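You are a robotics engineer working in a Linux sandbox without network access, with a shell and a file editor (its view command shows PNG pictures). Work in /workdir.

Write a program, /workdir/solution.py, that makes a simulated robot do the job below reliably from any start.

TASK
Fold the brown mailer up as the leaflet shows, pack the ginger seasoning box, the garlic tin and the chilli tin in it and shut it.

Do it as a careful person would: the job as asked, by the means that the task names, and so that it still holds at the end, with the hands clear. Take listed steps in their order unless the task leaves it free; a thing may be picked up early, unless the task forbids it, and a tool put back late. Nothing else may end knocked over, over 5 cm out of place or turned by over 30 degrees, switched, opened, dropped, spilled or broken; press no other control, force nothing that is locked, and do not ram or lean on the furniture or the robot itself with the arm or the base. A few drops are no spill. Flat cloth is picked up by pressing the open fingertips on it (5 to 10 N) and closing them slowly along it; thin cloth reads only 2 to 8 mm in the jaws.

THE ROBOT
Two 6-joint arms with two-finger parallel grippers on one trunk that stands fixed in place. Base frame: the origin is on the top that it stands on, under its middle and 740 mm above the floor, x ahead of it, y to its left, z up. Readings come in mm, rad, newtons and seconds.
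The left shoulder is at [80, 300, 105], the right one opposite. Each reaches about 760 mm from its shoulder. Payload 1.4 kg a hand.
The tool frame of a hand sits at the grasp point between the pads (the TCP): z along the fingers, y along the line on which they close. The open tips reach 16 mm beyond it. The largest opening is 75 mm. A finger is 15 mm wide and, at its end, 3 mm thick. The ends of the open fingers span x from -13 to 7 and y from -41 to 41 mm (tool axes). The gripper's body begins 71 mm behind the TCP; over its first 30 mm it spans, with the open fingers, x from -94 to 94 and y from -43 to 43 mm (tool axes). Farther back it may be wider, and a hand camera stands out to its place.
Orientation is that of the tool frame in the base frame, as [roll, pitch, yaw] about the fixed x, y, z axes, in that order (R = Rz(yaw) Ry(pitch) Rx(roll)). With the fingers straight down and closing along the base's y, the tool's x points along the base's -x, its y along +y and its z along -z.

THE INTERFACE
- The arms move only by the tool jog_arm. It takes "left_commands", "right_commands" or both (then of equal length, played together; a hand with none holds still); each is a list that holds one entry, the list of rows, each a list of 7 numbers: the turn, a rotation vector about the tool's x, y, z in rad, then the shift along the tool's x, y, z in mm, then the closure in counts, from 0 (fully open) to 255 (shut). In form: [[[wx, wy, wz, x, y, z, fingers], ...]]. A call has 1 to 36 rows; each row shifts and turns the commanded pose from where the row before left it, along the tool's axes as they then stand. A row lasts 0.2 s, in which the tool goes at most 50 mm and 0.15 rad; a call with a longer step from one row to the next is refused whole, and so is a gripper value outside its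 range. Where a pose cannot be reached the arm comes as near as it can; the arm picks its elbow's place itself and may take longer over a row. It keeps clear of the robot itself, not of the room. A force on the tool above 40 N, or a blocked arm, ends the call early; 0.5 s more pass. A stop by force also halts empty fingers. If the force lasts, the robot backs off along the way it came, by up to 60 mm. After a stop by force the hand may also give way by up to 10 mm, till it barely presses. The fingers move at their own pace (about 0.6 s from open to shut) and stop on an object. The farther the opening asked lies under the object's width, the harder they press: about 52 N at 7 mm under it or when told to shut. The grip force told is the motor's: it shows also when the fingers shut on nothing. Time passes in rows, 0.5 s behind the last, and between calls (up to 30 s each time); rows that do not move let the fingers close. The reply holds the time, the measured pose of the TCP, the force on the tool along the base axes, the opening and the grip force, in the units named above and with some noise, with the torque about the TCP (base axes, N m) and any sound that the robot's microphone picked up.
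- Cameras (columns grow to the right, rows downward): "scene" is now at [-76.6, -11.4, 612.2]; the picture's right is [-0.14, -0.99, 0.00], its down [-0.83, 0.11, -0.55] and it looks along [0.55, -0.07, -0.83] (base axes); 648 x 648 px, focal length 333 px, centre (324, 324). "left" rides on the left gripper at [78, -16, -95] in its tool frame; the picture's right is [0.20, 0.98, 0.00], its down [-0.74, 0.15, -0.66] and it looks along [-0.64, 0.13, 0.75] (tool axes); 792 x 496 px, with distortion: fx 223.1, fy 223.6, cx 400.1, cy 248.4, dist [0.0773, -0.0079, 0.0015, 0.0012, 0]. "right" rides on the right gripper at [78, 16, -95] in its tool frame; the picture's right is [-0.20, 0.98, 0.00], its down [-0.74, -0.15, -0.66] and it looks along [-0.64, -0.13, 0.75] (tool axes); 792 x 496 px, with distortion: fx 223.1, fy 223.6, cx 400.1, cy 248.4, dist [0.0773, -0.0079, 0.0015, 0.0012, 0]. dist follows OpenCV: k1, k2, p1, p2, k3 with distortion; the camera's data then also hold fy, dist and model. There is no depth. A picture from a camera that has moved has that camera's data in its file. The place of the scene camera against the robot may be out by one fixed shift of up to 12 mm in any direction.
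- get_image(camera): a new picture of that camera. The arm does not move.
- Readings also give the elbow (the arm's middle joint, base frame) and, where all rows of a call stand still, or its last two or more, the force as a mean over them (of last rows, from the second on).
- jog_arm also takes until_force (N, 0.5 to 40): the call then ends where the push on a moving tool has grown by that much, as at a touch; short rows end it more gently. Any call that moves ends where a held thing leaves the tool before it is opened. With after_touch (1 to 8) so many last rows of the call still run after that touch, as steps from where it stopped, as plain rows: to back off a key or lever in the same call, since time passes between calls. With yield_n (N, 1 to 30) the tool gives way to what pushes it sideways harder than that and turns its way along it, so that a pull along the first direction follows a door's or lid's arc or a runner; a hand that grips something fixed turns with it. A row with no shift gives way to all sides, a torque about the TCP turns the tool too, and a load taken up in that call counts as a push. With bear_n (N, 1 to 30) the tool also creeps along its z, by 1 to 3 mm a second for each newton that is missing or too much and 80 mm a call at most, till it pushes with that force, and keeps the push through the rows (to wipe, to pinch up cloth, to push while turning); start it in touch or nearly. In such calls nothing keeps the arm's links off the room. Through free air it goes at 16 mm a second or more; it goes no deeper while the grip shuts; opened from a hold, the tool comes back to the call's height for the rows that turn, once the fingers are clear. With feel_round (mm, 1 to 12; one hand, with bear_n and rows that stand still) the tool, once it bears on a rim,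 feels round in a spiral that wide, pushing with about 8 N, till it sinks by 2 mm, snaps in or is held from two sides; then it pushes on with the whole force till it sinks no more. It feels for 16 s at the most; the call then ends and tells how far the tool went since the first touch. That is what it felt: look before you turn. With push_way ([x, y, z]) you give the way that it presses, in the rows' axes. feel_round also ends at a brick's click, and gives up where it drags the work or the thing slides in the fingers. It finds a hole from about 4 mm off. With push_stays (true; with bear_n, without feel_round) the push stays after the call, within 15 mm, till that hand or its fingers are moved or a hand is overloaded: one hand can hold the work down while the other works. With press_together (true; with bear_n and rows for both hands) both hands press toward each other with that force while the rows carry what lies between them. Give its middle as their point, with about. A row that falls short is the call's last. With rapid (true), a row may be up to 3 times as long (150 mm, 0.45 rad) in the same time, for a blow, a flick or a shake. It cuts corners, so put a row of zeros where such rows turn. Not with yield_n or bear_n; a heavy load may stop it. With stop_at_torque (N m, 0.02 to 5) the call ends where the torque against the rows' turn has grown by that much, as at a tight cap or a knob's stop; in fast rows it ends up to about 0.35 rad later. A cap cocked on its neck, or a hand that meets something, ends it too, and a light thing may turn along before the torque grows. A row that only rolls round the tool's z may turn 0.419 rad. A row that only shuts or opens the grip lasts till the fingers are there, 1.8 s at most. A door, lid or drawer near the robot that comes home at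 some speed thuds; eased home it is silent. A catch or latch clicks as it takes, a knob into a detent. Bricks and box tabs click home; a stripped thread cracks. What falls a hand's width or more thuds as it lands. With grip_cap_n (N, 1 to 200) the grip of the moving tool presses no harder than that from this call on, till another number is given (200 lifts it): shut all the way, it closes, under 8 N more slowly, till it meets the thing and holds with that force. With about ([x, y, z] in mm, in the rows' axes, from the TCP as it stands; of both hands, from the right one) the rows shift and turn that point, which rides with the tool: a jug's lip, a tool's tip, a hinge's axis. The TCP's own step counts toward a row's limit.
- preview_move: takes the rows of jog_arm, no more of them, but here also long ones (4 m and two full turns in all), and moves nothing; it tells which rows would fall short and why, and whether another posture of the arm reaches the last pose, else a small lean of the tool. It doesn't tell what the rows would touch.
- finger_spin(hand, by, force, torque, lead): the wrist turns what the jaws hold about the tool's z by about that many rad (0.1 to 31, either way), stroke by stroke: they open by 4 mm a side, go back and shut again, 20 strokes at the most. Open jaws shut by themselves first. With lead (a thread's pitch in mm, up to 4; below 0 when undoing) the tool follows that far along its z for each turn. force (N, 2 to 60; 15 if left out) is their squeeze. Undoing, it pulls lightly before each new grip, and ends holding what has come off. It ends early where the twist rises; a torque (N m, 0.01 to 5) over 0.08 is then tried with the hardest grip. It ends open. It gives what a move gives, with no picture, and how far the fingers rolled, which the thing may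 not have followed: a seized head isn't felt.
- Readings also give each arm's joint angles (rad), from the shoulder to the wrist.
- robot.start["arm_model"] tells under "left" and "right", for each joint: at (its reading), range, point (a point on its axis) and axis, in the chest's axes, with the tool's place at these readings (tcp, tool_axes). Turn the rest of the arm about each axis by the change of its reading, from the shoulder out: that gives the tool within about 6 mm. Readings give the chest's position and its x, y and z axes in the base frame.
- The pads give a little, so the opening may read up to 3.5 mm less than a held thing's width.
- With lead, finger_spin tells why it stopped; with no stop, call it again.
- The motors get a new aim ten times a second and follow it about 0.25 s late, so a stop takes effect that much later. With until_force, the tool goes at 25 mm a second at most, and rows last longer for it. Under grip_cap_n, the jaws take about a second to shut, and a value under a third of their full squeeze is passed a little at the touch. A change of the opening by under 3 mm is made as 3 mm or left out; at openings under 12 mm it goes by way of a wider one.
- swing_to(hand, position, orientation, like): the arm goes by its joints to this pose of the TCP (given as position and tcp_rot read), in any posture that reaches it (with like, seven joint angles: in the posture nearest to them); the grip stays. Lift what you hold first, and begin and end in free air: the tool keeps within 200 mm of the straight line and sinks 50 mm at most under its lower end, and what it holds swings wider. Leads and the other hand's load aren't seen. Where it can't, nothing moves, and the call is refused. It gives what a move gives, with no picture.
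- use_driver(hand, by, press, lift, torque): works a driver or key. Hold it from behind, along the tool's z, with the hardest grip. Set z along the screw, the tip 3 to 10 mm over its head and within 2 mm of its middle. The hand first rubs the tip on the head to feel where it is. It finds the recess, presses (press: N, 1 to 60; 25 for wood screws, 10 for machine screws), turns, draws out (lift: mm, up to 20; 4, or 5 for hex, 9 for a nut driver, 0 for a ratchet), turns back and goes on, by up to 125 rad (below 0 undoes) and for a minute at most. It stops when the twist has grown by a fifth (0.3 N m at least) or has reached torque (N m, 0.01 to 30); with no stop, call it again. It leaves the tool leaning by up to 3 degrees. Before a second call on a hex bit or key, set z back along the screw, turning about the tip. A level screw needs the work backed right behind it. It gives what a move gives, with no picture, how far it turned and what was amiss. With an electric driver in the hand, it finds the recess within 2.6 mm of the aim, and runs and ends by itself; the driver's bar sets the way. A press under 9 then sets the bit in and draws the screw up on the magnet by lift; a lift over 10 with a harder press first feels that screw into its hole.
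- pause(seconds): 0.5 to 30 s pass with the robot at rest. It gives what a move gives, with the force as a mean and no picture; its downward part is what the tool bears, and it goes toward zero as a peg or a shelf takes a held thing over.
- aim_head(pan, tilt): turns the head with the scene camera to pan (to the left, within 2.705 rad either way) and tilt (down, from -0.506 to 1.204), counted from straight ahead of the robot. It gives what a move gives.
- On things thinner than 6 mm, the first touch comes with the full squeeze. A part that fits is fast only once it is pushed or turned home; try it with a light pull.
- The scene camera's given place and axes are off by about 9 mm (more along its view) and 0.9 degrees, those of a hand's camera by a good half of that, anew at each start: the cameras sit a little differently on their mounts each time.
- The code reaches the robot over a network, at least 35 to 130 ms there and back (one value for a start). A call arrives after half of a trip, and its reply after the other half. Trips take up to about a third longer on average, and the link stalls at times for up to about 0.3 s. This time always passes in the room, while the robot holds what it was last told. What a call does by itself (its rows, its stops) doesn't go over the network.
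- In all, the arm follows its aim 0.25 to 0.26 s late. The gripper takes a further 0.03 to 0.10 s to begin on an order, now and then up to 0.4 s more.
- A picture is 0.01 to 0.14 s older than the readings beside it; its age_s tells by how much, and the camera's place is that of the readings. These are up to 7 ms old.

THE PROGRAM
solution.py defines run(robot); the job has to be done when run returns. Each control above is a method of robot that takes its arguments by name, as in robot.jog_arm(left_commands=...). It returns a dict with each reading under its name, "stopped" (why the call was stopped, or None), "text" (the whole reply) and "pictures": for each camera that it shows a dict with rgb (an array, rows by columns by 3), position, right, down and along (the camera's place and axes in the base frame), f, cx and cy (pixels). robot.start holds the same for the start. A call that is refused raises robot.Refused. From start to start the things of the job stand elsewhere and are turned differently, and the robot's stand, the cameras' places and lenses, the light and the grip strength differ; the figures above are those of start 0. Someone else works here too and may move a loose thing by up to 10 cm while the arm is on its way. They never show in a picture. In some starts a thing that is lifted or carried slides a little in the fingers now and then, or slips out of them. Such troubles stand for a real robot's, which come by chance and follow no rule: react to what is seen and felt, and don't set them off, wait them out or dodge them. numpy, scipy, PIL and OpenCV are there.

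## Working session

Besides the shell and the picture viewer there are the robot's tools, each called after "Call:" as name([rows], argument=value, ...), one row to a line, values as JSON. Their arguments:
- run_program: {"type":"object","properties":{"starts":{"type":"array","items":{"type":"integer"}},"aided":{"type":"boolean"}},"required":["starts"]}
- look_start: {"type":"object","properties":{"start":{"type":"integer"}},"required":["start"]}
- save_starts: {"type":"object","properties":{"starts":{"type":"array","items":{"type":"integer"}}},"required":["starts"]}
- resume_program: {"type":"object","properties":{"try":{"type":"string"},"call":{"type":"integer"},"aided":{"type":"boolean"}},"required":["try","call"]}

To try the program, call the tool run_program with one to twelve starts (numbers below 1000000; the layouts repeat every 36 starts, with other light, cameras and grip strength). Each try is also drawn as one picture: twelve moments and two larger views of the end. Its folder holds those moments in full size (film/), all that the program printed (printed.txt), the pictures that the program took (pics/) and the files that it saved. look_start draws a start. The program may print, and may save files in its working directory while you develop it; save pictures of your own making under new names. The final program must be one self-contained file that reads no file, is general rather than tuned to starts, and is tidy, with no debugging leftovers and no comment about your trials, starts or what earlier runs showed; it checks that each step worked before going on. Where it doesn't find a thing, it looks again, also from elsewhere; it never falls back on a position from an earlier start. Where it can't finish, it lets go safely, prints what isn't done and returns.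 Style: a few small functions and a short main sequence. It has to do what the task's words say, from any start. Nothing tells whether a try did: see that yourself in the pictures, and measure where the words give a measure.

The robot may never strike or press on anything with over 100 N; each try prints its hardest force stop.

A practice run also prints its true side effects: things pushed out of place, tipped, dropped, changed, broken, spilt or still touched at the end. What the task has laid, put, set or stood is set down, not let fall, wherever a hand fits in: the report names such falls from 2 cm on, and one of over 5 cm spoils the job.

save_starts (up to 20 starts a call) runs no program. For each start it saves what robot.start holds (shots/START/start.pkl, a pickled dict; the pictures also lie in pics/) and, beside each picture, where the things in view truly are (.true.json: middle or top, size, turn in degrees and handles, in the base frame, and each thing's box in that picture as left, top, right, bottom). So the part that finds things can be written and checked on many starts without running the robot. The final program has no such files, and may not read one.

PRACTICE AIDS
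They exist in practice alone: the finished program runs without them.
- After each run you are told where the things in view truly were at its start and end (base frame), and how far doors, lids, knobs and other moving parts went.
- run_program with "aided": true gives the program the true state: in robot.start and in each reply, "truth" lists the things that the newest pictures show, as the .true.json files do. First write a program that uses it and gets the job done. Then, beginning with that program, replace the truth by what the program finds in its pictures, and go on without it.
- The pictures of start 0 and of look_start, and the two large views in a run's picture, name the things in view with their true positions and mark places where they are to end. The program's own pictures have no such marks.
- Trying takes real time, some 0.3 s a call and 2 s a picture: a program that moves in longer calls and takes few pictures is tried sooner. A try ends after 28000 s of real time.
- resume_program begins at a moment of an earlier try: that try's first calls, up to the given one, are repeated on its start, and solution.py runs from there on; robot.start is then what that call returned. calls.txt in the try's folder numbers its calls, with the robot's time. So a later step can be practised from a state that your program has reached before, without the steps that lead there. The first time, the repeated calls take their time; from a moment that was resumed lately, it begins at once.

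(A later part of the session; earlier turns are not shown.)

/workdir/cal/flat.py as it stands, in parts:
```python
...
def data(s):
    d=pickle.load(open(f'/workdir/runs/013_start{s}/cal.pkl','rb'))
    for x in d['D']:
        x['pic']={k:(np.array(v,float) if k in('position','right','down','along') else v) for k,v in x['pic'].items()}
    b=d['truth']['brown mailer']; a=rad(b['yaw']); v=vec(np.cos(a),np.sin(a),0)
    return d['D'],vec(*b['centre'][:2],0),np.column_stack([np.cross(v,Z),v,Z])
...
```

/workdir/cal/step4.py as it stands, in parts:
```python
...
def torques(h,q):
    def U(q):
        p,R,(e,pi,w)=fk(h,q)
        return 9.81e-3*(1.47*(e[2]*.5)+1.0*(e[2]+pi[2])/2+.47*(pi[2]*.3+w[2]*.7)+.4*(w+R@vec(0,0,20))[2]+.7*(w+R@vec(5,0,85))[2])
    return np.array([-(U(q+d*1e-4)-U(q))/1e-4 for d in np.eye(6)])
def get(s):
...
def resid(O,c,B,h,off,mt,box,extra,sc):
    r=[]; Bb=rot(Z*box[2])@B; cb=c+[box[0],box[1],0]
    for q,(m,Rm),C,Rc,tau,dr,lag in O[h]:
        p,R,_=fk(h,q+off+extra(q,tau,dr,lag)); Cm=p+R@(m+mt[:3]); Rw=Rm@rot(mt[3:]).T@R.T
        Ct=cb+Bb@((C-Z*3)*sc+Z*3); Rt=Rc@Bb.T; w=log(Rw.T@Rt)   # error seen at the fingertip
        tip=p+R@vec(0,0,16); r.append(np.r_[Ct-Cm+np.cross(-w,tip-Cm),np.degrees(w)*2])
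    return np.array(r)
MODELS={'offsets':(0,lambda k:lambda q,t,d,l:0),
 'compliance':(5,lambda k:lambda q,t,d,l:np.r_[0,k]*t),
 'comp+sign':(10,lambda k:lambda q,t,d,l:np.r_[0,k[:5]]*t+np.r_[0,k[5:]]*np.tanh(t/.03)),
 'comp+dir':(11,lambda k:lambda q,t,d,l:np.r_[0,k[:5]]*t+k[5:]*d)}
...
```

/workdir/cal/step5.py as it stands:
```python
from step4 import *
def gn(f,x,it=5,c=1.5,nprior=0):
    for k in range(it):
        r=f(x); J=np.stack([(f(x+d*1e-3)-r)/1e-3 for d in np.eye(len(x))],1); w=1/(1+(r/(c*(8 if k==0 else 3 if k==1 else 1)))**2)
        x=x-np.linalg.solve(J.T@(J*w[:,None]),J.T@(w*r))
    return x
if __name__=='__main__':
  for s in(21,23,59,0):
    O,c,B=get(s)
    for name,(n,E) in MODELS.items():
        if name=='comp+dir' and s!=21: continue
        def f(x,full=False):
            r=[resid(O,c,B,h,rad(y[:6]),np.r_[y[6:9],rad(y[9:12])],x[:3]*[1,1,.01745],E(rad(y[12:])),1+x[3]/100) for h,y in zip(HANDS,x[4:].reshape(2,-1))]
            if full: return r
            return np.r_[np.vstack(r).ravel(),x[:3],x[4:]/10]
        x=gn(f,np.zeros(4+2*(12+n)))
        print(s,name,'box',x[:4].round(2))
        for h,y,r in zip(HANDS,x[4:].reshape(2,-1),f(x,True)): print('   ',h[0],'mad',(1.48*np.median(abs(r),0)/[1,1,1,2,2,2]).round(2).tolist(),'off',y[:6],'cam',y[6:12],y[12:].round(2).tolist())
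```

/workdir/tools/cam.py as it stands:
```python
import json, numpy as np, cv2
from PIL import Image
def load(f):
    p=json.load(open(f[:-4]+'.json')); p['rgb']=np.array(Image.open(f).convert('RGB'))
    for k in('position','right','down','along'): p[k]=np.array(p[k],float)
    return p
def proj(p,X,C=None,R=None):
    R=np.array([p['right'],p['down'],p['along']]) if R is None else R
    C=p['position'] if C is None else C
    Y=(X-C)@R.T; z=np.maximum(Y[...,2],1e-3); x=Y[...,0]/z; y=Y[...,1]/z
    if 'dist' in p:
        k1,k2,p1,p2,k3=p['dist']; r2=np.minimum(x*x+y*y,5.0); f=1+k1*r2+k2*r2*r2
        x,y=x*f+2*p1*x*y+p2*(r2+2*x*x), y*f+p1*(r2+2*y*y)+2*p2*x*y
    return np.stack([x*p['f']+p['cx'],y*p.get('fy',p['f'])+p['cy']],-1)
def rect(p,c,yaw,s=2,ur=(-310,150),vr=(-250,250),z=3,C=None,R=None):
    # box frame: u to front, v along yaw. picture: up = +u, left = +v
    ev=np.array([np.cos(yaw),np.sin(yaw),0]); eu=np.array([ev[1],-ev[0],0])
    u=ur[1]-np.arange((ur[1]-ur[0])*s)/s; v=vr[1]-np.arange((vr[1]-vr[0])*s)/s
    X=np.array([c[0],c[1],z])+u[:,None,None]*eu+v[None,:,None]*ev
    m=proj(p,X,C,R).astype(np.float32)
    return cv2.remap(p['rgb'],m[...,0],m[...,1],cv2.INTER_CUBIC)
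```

```bash
cd /workdir/cal; cat > step6.py <<'E'
from step5 import *
import step4
for s in(21,23,59,0):
    O,c,B=get(s); st=pickle.load(open(f'/workdir/shots/{s%36}/start.pkl','rb'))
    for name in('offsets','compliance'):
        n,E=MODELS[name]
        for h in HANDS:
            def f(y,full=False):
                r=resid(O,c-y[12:15],B,h,rad(y[:6]),np.r_[y[6:9],rad(y[9:12])],np.zeros(3),E(rad(y[16:])),1+y[15]/100)
                if full: return r
                return np.r_[r.ravel(),y[:12]/10,y[12:15]/30,y[15],y[16:]/[1,1,1,1,1][:n]]
            y=gn(f,np.zeros(16+n)); r=f(y,True)
            q=np.array(st[h+'_joint angles'])[[0,1,3,4,5,6]]; e=fk(h,q+rad(y[:6])+E(rad(y[16:]))(q,torques(h,q),0,0))[0]-fk(h,q)[0]
            print(s,name[:4],h[0],'mad',(1.48*np.median(abs(r),0)/[1,1,1,2,2,2]).round(2).tolist(),'off',y[:6],'cam',y[6:12],'base',y[12:15],'sc',y[15].round(1),'e0',e+y[12:15],y[16:].round(2).tolist())
E
time python3 step6.py
```

```text
21 offs l mad [0.85, 0.64, 0.87, 0.29, 0.24, 0.24] off [-0.6  0.   0.9 -0.1 -0.5 -0.9] cam [-3.1  1.8  6.4 -0.3  0.2  0.2] base [ 1.4 -1.1 -1.7] sc -1.1 e0 [-1.3  1.4 -4.9] []
21 offs r mad [0.59, 0.65, 1.08, 0.35, 0.24, 0.22] off [ 0.4  0.2  0.2 -1.5  1.6 -1.4] cam [ 0.2  0.   2.7  0.1 -0.   0.3] base [-7.   2.4 -3.7] sc -0.9 e0 [-1.3 -1.  -6.2] []
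21 comp l mad [0.61, 0.59, 0.73, 0.25, 0.2, 0.23] off [-0.5 -0.1  0.1 -0.3 -0.6 -0.8] cam [-3.4  2.3  8.6 -0.2  0.4  0.1] base [ 1.  -0.2  0.9] sc -1.1 e0 [-0.8  1.9 -3.2] [0.02, 0.15, 0.49, 0.51, -0.03]
21 comp r mad [0.76, 0.92, 1.04, 0.29, 0.26, 0.23] off [ 0.3 -0.7  0.1 -1.7  1.5 -1.2] cam [-0.3 -0.5  4.5  0.1  0.1  0.1] base [-6.6  3.2 -1.8] sc -1.0 e0 [-1.8 -0.2 -4.5] [0.07, 0.09, 0.37, 0.31, -0.05]
23 offs l mad [0.41, 0.67, 0.54, 0.2, 0.19, 0.2] off [ 0.6 -0.2 -0.5 -3.9  2.4  0.3] cam [-2.5  0.8  2.6 -0.  -0.4  0.1] base [-17.7  -2.2  -2.8] sc -1.0 e0 [ 0.6  0.5 -2.1] []
23 offs r mad [1.05, 0.6, 1.22, 0.16, 0.18, 0.25] off [-0.2  0.2  1.1  4.4  0.2 -0.9] cam [ 1.   2.  -5.1 -0.4 -0.7  0.1] base [19.1  1.1 -4.2] sc -0.7 e0 [-3.2 -1.3 -4.8] []
23 comp l mad [0.52, 0.7, 0.47, 0.19, 0.12, 0.17] off [ 0.6 -0.1 -0.5 -4.2  2.4  0.4] cam [-2.5  1.1  3.4 -0.1 -0.3  0.2] base [-18.1  -2.3  -0.1] sc -1.0 e0 [ 0.6  0.8 -1.2] [-0.0, 0.05, 0.36, 0.3, 0.03]
23 comp r mad [0.89, 0.57, 1.15, 0.16, 0.18, 0.28] off [-0.1  0.2  0.9  4.3  0.1 -0.9] cam [ 0.8  2.  -3.6 -0.4 -0.6  0.2] base [19.5 -0.3 -3. ] sc -0.6 e0 [-1.5 -2.  -3.2] [0.0, -0.01, 0.51, 0.61, 0.06]
59 offs l mad [0.45, 0.5, 0.37, 0.34, 0.3, 0.2] off [ 0.6 -0.1 -1.1 -3.5  2.4 -0.4] cam [ 2.   0.4 -5.3  0.   0.2 -0. ] base [-17.4  -2.4  -3.4] sc -0.2 e0 [ 1.6  0.8 -0.6] []
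59 offs r mad [1.15, 0.82, 0.86, 0.14, 0.2, 0.19] off [-0.4  0.   1.7  3.9  0.3 -1.5] cam [ 0.7  1.   3.1  0.2 -0.4  0.4] base [16.6 -0.  -0.7] sc -0.6 e0 [-6.  -4.1 -3.3] []
59 comp l mad [0.38, 0.36, 0.25, 0.27, 0.16, 0.21] off [ 0.6 -0.1 -0.4 -4.   2.3 -0.4] cam [ 1.6  0.6 -5.1 -0.   0.2  0. ] base [-17.2  -2.7  -0.7] sc -0.4 e0 [ 1.7  0.7 -1.4] [0.02, -0.02, 0.55, -0.19, 0.06]
59 comp r mad [0.84, 0.69, 0.81, 0.16, 0.12, 0.16] off [-0.1  1.3 -2.6  3.6  0.3 -0.9] cam [ 0.3  0.3  5.3  0.1 -0.3  0.1] base [16.5 -4.4  3.4] sc -0.8 e0 [-1.1 -6.5 -0.7] [-0.05, 0.66, -0.01, 0.56, 0.01]
0 offs l mad [1.34, 0.57, 0.66, 0.13, 0.13, 0.15] off [ 0.9 -0.5  1.   2.8  2.1 -1.3] cam [-0.3 -0.8  2.3 -0.  -0.6 -0.6] base [13.2  0.8 -3.5] sc -0.5 e0 [-2.3  3.  -1.7] []
0 offs r mad [0.7, 0.51, 0.47, 0.27, 0.25, 0.18] off [ 0.4 -0.2 -0.2  3.5  1.9 -3.4] cam [-1.3 -2.1 -4.5  0.1 -0.4  1.6] base [12.6  4.7 -5.1] sc -0.6 e0 [-1.2 -0.8 -0.3] []
0 comp l mad [1.29, 0.51, 0.57, 0.1, 0.13, 0.15] off [ 0.9 -0.6  1.7  2.7  2.1 -1.3] cam [-0.2 -1.   2.6 -0.  -0.6 -0.7] base [13.5  1.6 -3.8] sc -0.3 e0 [-1.3  3.4 -1.7] [0.01, -0.16, 0.34, -0.01, 0.05]
0 comp r mad [0.33, 0.49, 0.29, 0.25, 0.13, 0.18] off [ 0.5 -0.4  0.5  3.1  1.9 -3.1] cam [-1.6 -2.3 -4.4  0.1 -0.4  1.4] base [13.   4.5 -3.4] sc -0.8 e0 [-0.9 -0.5 -1.2] [0.04, -0.03, 0.65, -0.32, 0.03]
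real	0m8.456s
user	0m8.494s
sys	0m0.148s
```

```bash
cd /workdir/cal
cat > step7.py <<'E'
from step4 import *
np.set_printoptions(precision=2)
for s in(21,23,59,0):
    D,c,B=data(s)
    for h in HANDS:
        Q=np.array([np.array(x['q'])[[0,1,3,4,5,6]] for x in D if x['hand']==h]); Qc=np.array([ik(h,*x['cmd'])[0] for x in D if x['hand']==h])
        T=np.array([torques(h,q) for q in Q]); lag=np.degrees(Qc-Q)[1:]; d=np.degrees(np.diff(Qc,axis=0)); o=''
        for j in range(6):
            k=abs(d[:,j])>3; A=np.c_[np.sign(d[k,j]),np.ones(k.sum())]
            co=np.linalg.lstsq(A,lag[k,j],rcond=None)[0]; o+=f' | {co[0]:.2f} {co[1]:+.2f} ~{(A@co-lag[k,j]).std():.2f}'
        print(s,h[0],o)
        if s==21 and h=='left':
            for j in(0,1,2,3): print(j,sorted(zip(d[:,j].round().astype(int).tolist(),lag[:,j].round(1).tolist())))
E
python3 step7.py
```

```text
21 l  | 0.05 -0.15 ~0.15 | 0.13 +0.05 ~0.19 | 0.07 -0.08 ~0.19 | 0.36 -0.02 ~0.17 | 0.58 +0.01 ~0.14 | 0.49 -0.01 ~0.17
0 [(-38, 0.0), (-28, -0.2), (-27, -0.3), (-20, -0.4), (-20, -0.2), (-18, -0.2), (-17, -0.1), (-16, -0.2), (-10, -0.6), (-5, 0.1), (-3, -0.1), (-1, -0.1), (0, -0.3), (2, 0.3), (3, 0.2), (11, -0.0), (11, 0.1), (13, 0.1), (15, -0.0), (16, -0.2), (17, -0.2), (17, -0.1), (21, -0.3), (25, -0.2), (48, -0.1)]
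1 [(-33, -0.0), (-23, -0.0), (-21, -0.2), (-19, -0.1), (-17, -0.3), (-17, 0.1), (-15, -0.2), (-12, -0.3), (-11, -0.1), (-11, 0.2), (-9, -0.1), (-8, 0.0), (-2, -0.1), (-2, -0.1), (1, -0.1), (2, 0.3), (5, 0.0), (12, 0.3), (16, 0.4), (20, 0.2), (22, -0.1), (24, -0.2), (29, 0.3), (31, 0.5), (34, 0.3)]
2 [(-40, -0.5), (-31, -0.1), (-30, 0.3), (-21, -0.3), (-13, 0.1), (-10, -0.2), (-10, -0.2), (-10, -0.1), (-5, -0.3), (-3, -0.1), (-1, 0.1), (1, -0.2), (2, -0.0), (4, 0.2), (6, 0.2), (7, 0.0), (7, 0.1), (11, 0.0), (14, -0.2), (16, 0.1), (17, -0.1), (20, -0.2), (23, 0.1), (27, -0.2), (32, -0.2)]
3 [(-46, -0.6), (-21, -0.5), (-20, -0.3), (-19, -0.5), (-19, -0.2), (-18, -0.6), (-18, -0.2), (-8, -0.2), (-3, -0.3), (-1, -0.6), (-1, -0.1), (-1, 0.1), (0, 0.2), (3, 0.3), (4, 0.2), (4, 0.4), (6, 0.1), (8, 0.2), (8, 0.3), (10, 0.3), (17, 0.6), (21, 0.6), (22, 0.1), (24, 0.2), (24, 0.6)]
21 r  | 0.09 -0.05 ~0.13 | 0.21 +0.01 ~0.20 | 0.07 +0.05 ~0.25 | 0.49 -0.04 ~0.19 | 0.42 +0.00 ~0.13 | 0.52 -0.03 ~0.16
23 l  | 0.12 -0.04 ~0.18 | 0.11 -0.10 ~0.16 | 0.04 +0.03 ~0.22 | 0.28 +0.07 ~0.21 | 0.46 -0.04 ~0.14 | 0.47 -0.10 ~0.22
23 r  | 0.03 +0.11 ~0.10 | 0.24 -0.05 ~0.15 | 0.14 +0.10 ~0.30 | 0.47 -0.23 ~0.25 | 0.64 +0.01 ~0.13 | 0.53 +0.15 ~0.17
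59 l  | -0.04 -0.20 ~0.18 | 0.12 +0.07 ~0.25 | 0.10 -0.08 ~0.19 | 0.25 -0.03 ~0.16 | 0.46 -0.00 ~0.12 | 0.40 -0.26 ~0.20
59 r  | 0.06 -0.09 ~0.09 | 0.25 -0.12 ~0.22 | 0.12 +0.11 ~0.32 | 0.43 -0.07 ~0.30 | 0.61 -0.17 ~0.16 | 0.50 -0.06 ~0.16
0 l  | 0.04 +0.01 ~0.08 | 0.31 -0.05 ~0.15 | 0.17 -0.01 ~0.30 | 0.62 -0.10 ~0.24 | 0.53 -0.14 ~0.16 | 0.63 +0.02 ~0.16
0 r  | 0.03 -0.09 ~0.17 | 0.11 +0.10 ~0.20 | 0.02 +0.11 ~0.17 | 0.36 -0.10 ~0.14 | 0.56 +0.11 ~0.15 | 0.65 -0.03 ~0.20
```

```bash
cd /workdir; cat tools/top.py | head -40; python3 - <<'E'
import json,glob,numpy as np
for s in range(36):
    T={}
    for f in glob.glob(f'shots/{s}/pics/*.true.json'):
        t=json.load(open(f))
        for x in (t if isinstance(t,list) else t['things']): T[x['name']]=x
    g=lambda n:(T[n]['centre'][0],T[n]['centre'][1],T[n]['yaw']) if n in T else None
    b=g('brown mailer'); G=[g(n) for n in('ginger seasoning box','garlic tin','chilli tin')]
    print(s,'box',*(map(int,b) if b else '-'),'| goods',*[f'{int(x[0])},{int(x[1])}' if x else '-' for x in G],'yaw',int([x for x in G if x][0][2]))
E
```

```text
import sys; sys.path.insert(0,'tools')
from cam import *
import pickle
from PIL import ImageDraw
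ims=[]
for s in range(36):
    p=pickle.load(open(f'shots/{s}/start.pkl','rb'))['pictures']['scene']
    k=4; x=520-np.arange(180)*k; y=760-np.arange(330)*k
    Xw=np.stack(np.broadcast_arrays(x[:,None],y[None,:],0*x[:,None]),-1).astype(float)
    m=proj(p,Xw).astype(np.float32); im=Image.fromarray(cv2.remap(p['rgb'],m[...,0],m[...,1],cv2.INTER_LINEAR)); d=ImageDraw.Draw(im)
    for xx in (0,400): d.line([(0,(520-xx)/k),(330,(520-xx)/k)],fill=(0,255,255))
    for yy in (0,): d.line([((760-yy)/k,0),((760-yy)/k,180)],fill=(0,255,255))
    d.text((2,2),str(s),fill=(255,0,0),font_size=18); ims.append(np.array(im))
Image.fromarray(np.vstack([np.hstack(ims[i:i+6]) for i in range(0,36,6)])).save('out/a.png')
0 box 301 -265 104 | goods 303,116 216,94 128,72 yaw 104
1 box 233 -219 104 | goods 293,94 288,184 283,274 yaw 3
2 box 262 179 67 | goods 297,602 208,587 120,571 yaw 100
3 box 241 168 107 | goods 1,601 89,585 178,569 yaw -100
4 box 224 173 106 | goods 285,628 213,575 140,521 yaw 127
5 box 221 176 84 | goods 227,582 142,552 58,522 yaw 109
6 box 261 -268 123 | goods 379,46 289,41 199,35 yaw 93
7 box 241 238 100 | goods 335,596 248,576 160,555 yaw 103
8 box 246 -188 83 | goods 253,326 263,237 273,147 yaw -174
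9 box 256 171 82 | goods 244,585 162,548 80,511 yaw 114
10 box 214 167 116 | goods 246,532 160,507 74,481 yaw 107
11 box 264 194 84 | goods 327,588 237,578 148,567 yaw 97
12 box 226 138 69 | goods 303,507 213,509 123,510 yaw 89
13 box 261 204 97 | goods 308,583 225,549 142,516 yaw 112
14 box 259 -182 58 | goods 112,122 202,127 292,132 yaw -87
15 box 243 228 116 | goods 338,640 251,617 163,595 yaw 104
16 box 214 -196 117 | goods 216,158 126,155 36,152 yaw 92
17 box 231 -241 123 | goods 318,42 229,52 139,62 yaw 84
18 box 277 -175 112 | goods 278,132 188,142 99,152 yaw 84
19 box 203 148 99 | goods 249,517 163,543 77,570 yaw 73
20 box 246 115 105 | goods 297,403 248,478 199,553 yaw 33
21 box 212 38 127 | goods 291,302 249,382 207,462 yaw 28
22 box 218 178 65 | goods 255,582 174,544 93,505 yaw 115
23 box 229 201 77 | goods 222,558 133,567 43,577 yaw 84
24 box 273 -168 65 | goods 240,275 227,186 214,97 yaw 172
25 box 229 184 120 | goods 285,518 195,506 106,494 yaw 98
26 box 220 141 81 | goods 246,512 193,584 139,657 yaw 36
27 box 271 -280 118 | goods 323,103 236,126 149,149 yaw 75
28 box 262 212 105 | goods 266,539 177,527 88,514 yaw 98
29 box 323 -212 83 | goods 371,101 282,85 194,69 yaw 100
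30 box 214 -154 103 | goods 304,374 294,284 285,195 yaw 174
31 box 238 214 86 | goods 166,572 85,533 4,493 yaw 116
32 box 206 -220 91 | goods 222,102 254,186 286,270 yaw -21
33 box 225 160 56 | goods 228,547 140,526 52,506 yaw 103
34 box 225 177 88 | goods 220,508 185,591 151,674 yaw 23
35 box 224 165 71 | goods 278,504 189,517 100,530 yaw 82
```

```bash
cd /workdir; python3 tools/top.py
```

```text
(no output)
```

View /workdir/out/a.png

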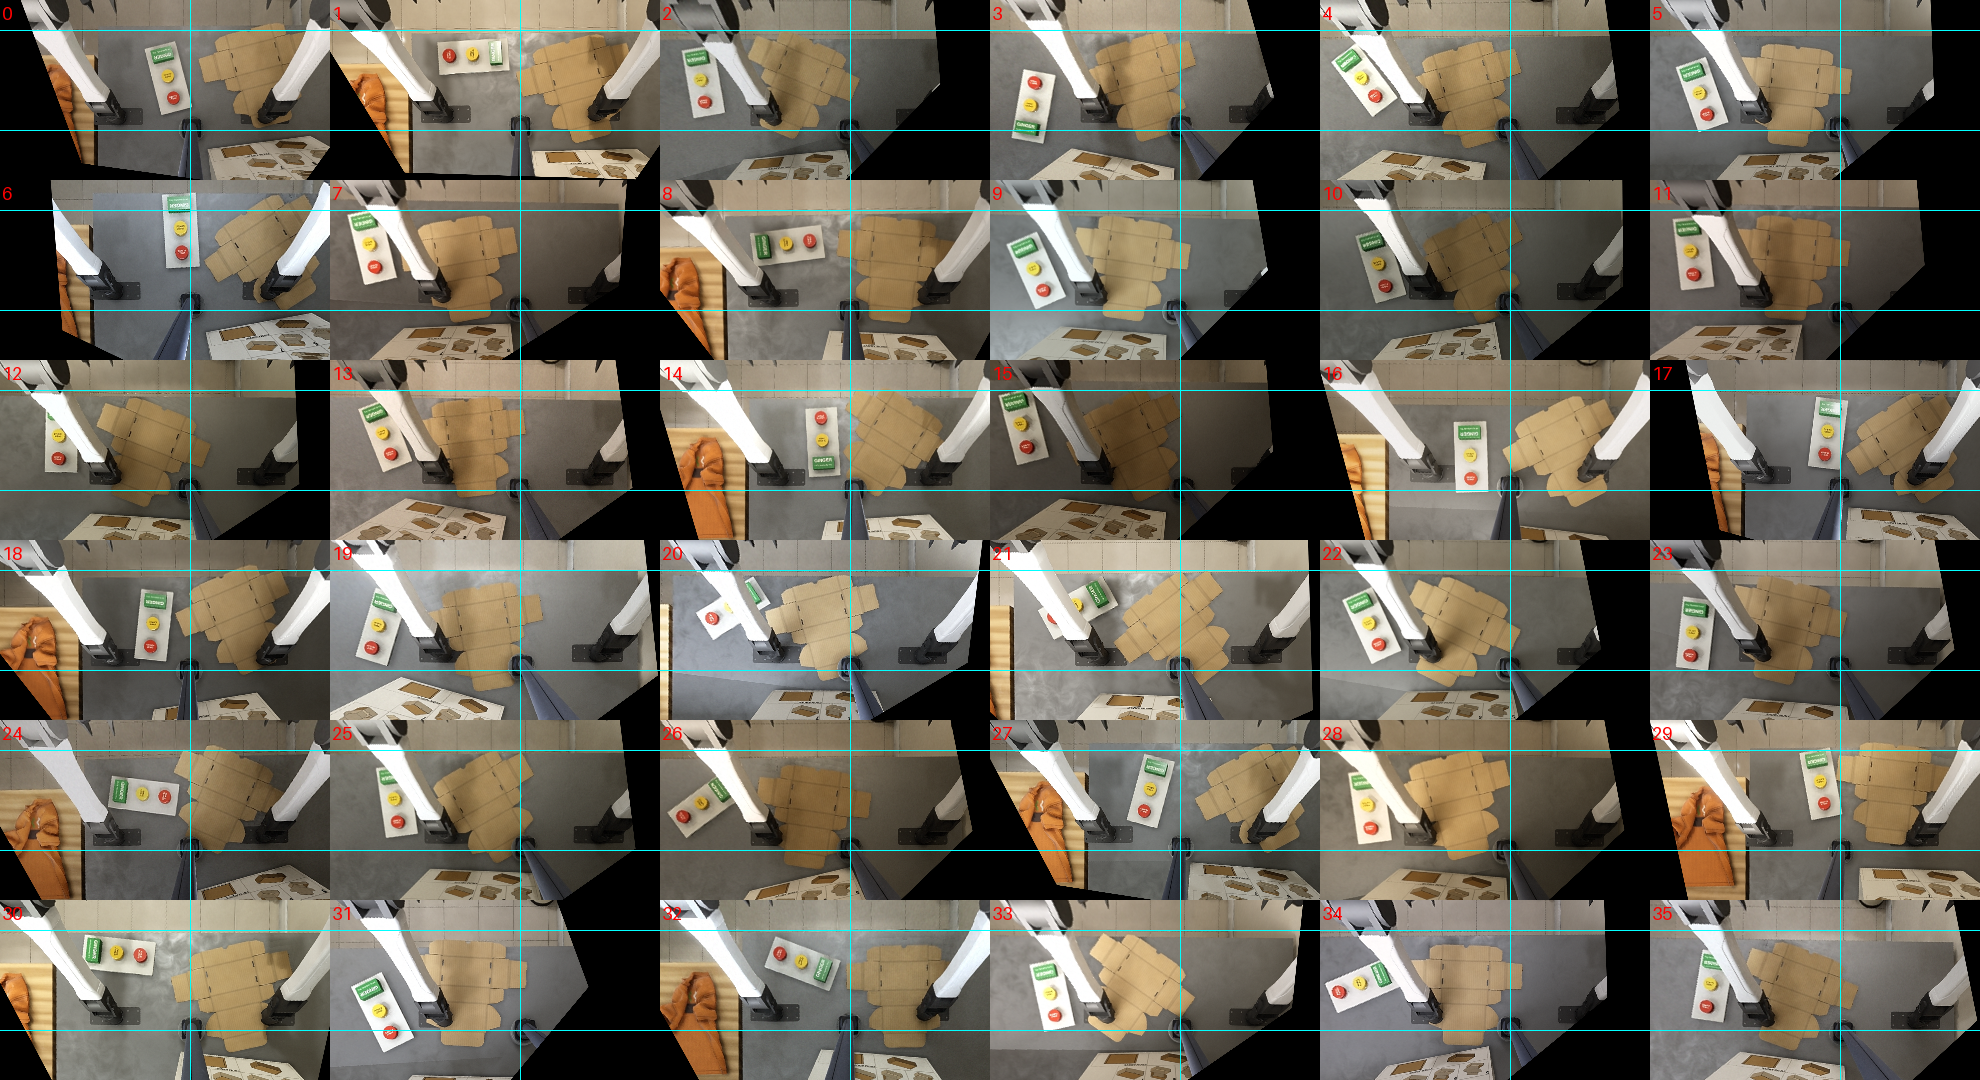

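```bash
cd /workdir/cal; cat > step8.py <<'E'
from step5 import *
MT={}
for s in(21,23,59,0):
    O,c,B=get(s)
    for h in HANDS:
        def f(y):
            r=resid(O,c-y[12:15],B,h,rad(y[:6]),np.r_[y[6:9],rad(y[9:12])],np.zeros(3),lambda q,t,d,l:rad(vec(0,0,.1,.45,.3,0))*t,.993)
            return np.r_[r.ravel(),y[:12]/10,y[12:15]/30]
        y=gn(f,np.zeros(15)); m,Rm=O[h][0][1]; MT[s,h]=(m+y[6:9],Rm@rot(rad(y[9:12])).T)
pickle.dump(MT,open('mounts.pkl','wb'))
ims=[]
for s,h in((21,'left'),(23,'right')):
    D,c,B=data(s)
    for shut in(False,True):
        L=[x for x in D if x['hand']==h and (x['gap']<30)==shut]; im=np.mean([x['pic']['rgb'] for x in L],0); im=(255*(im/255)**.6).astype(np.uint8)
        im=cv2.resize(im[180:460,140:660],None,fx=1.9,fy=1.9,interpolation=cv2.INTER_CUBIC); g=L[0]['gap']/2
        for sg in(1,-1):
            for x,y,z in((7,0,16),(-7,0,16),(7,3,16),(-7,3,16),(7,0,-55),(7,30,-55),(-90,0,-55),(-13,0,0)):
                m=(proj(L[0]['pic'],vec(x,sg*(g+y),z),*MT[s,h])-[140,180]+.5)*1.9-.5; cv2.circle(im,tuple(m.round().astype(int).tolist()),2,(255,0,0) if x==7 else (0,255,0),-1)
        ims.append(im)
Image.fromarray(np.vstack([np.hstack(ims[:2]),np.hstack(ims[2:])])).save('/workdir/out/a.png')
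E
python3 step8.py
```

```text
(no output)
```

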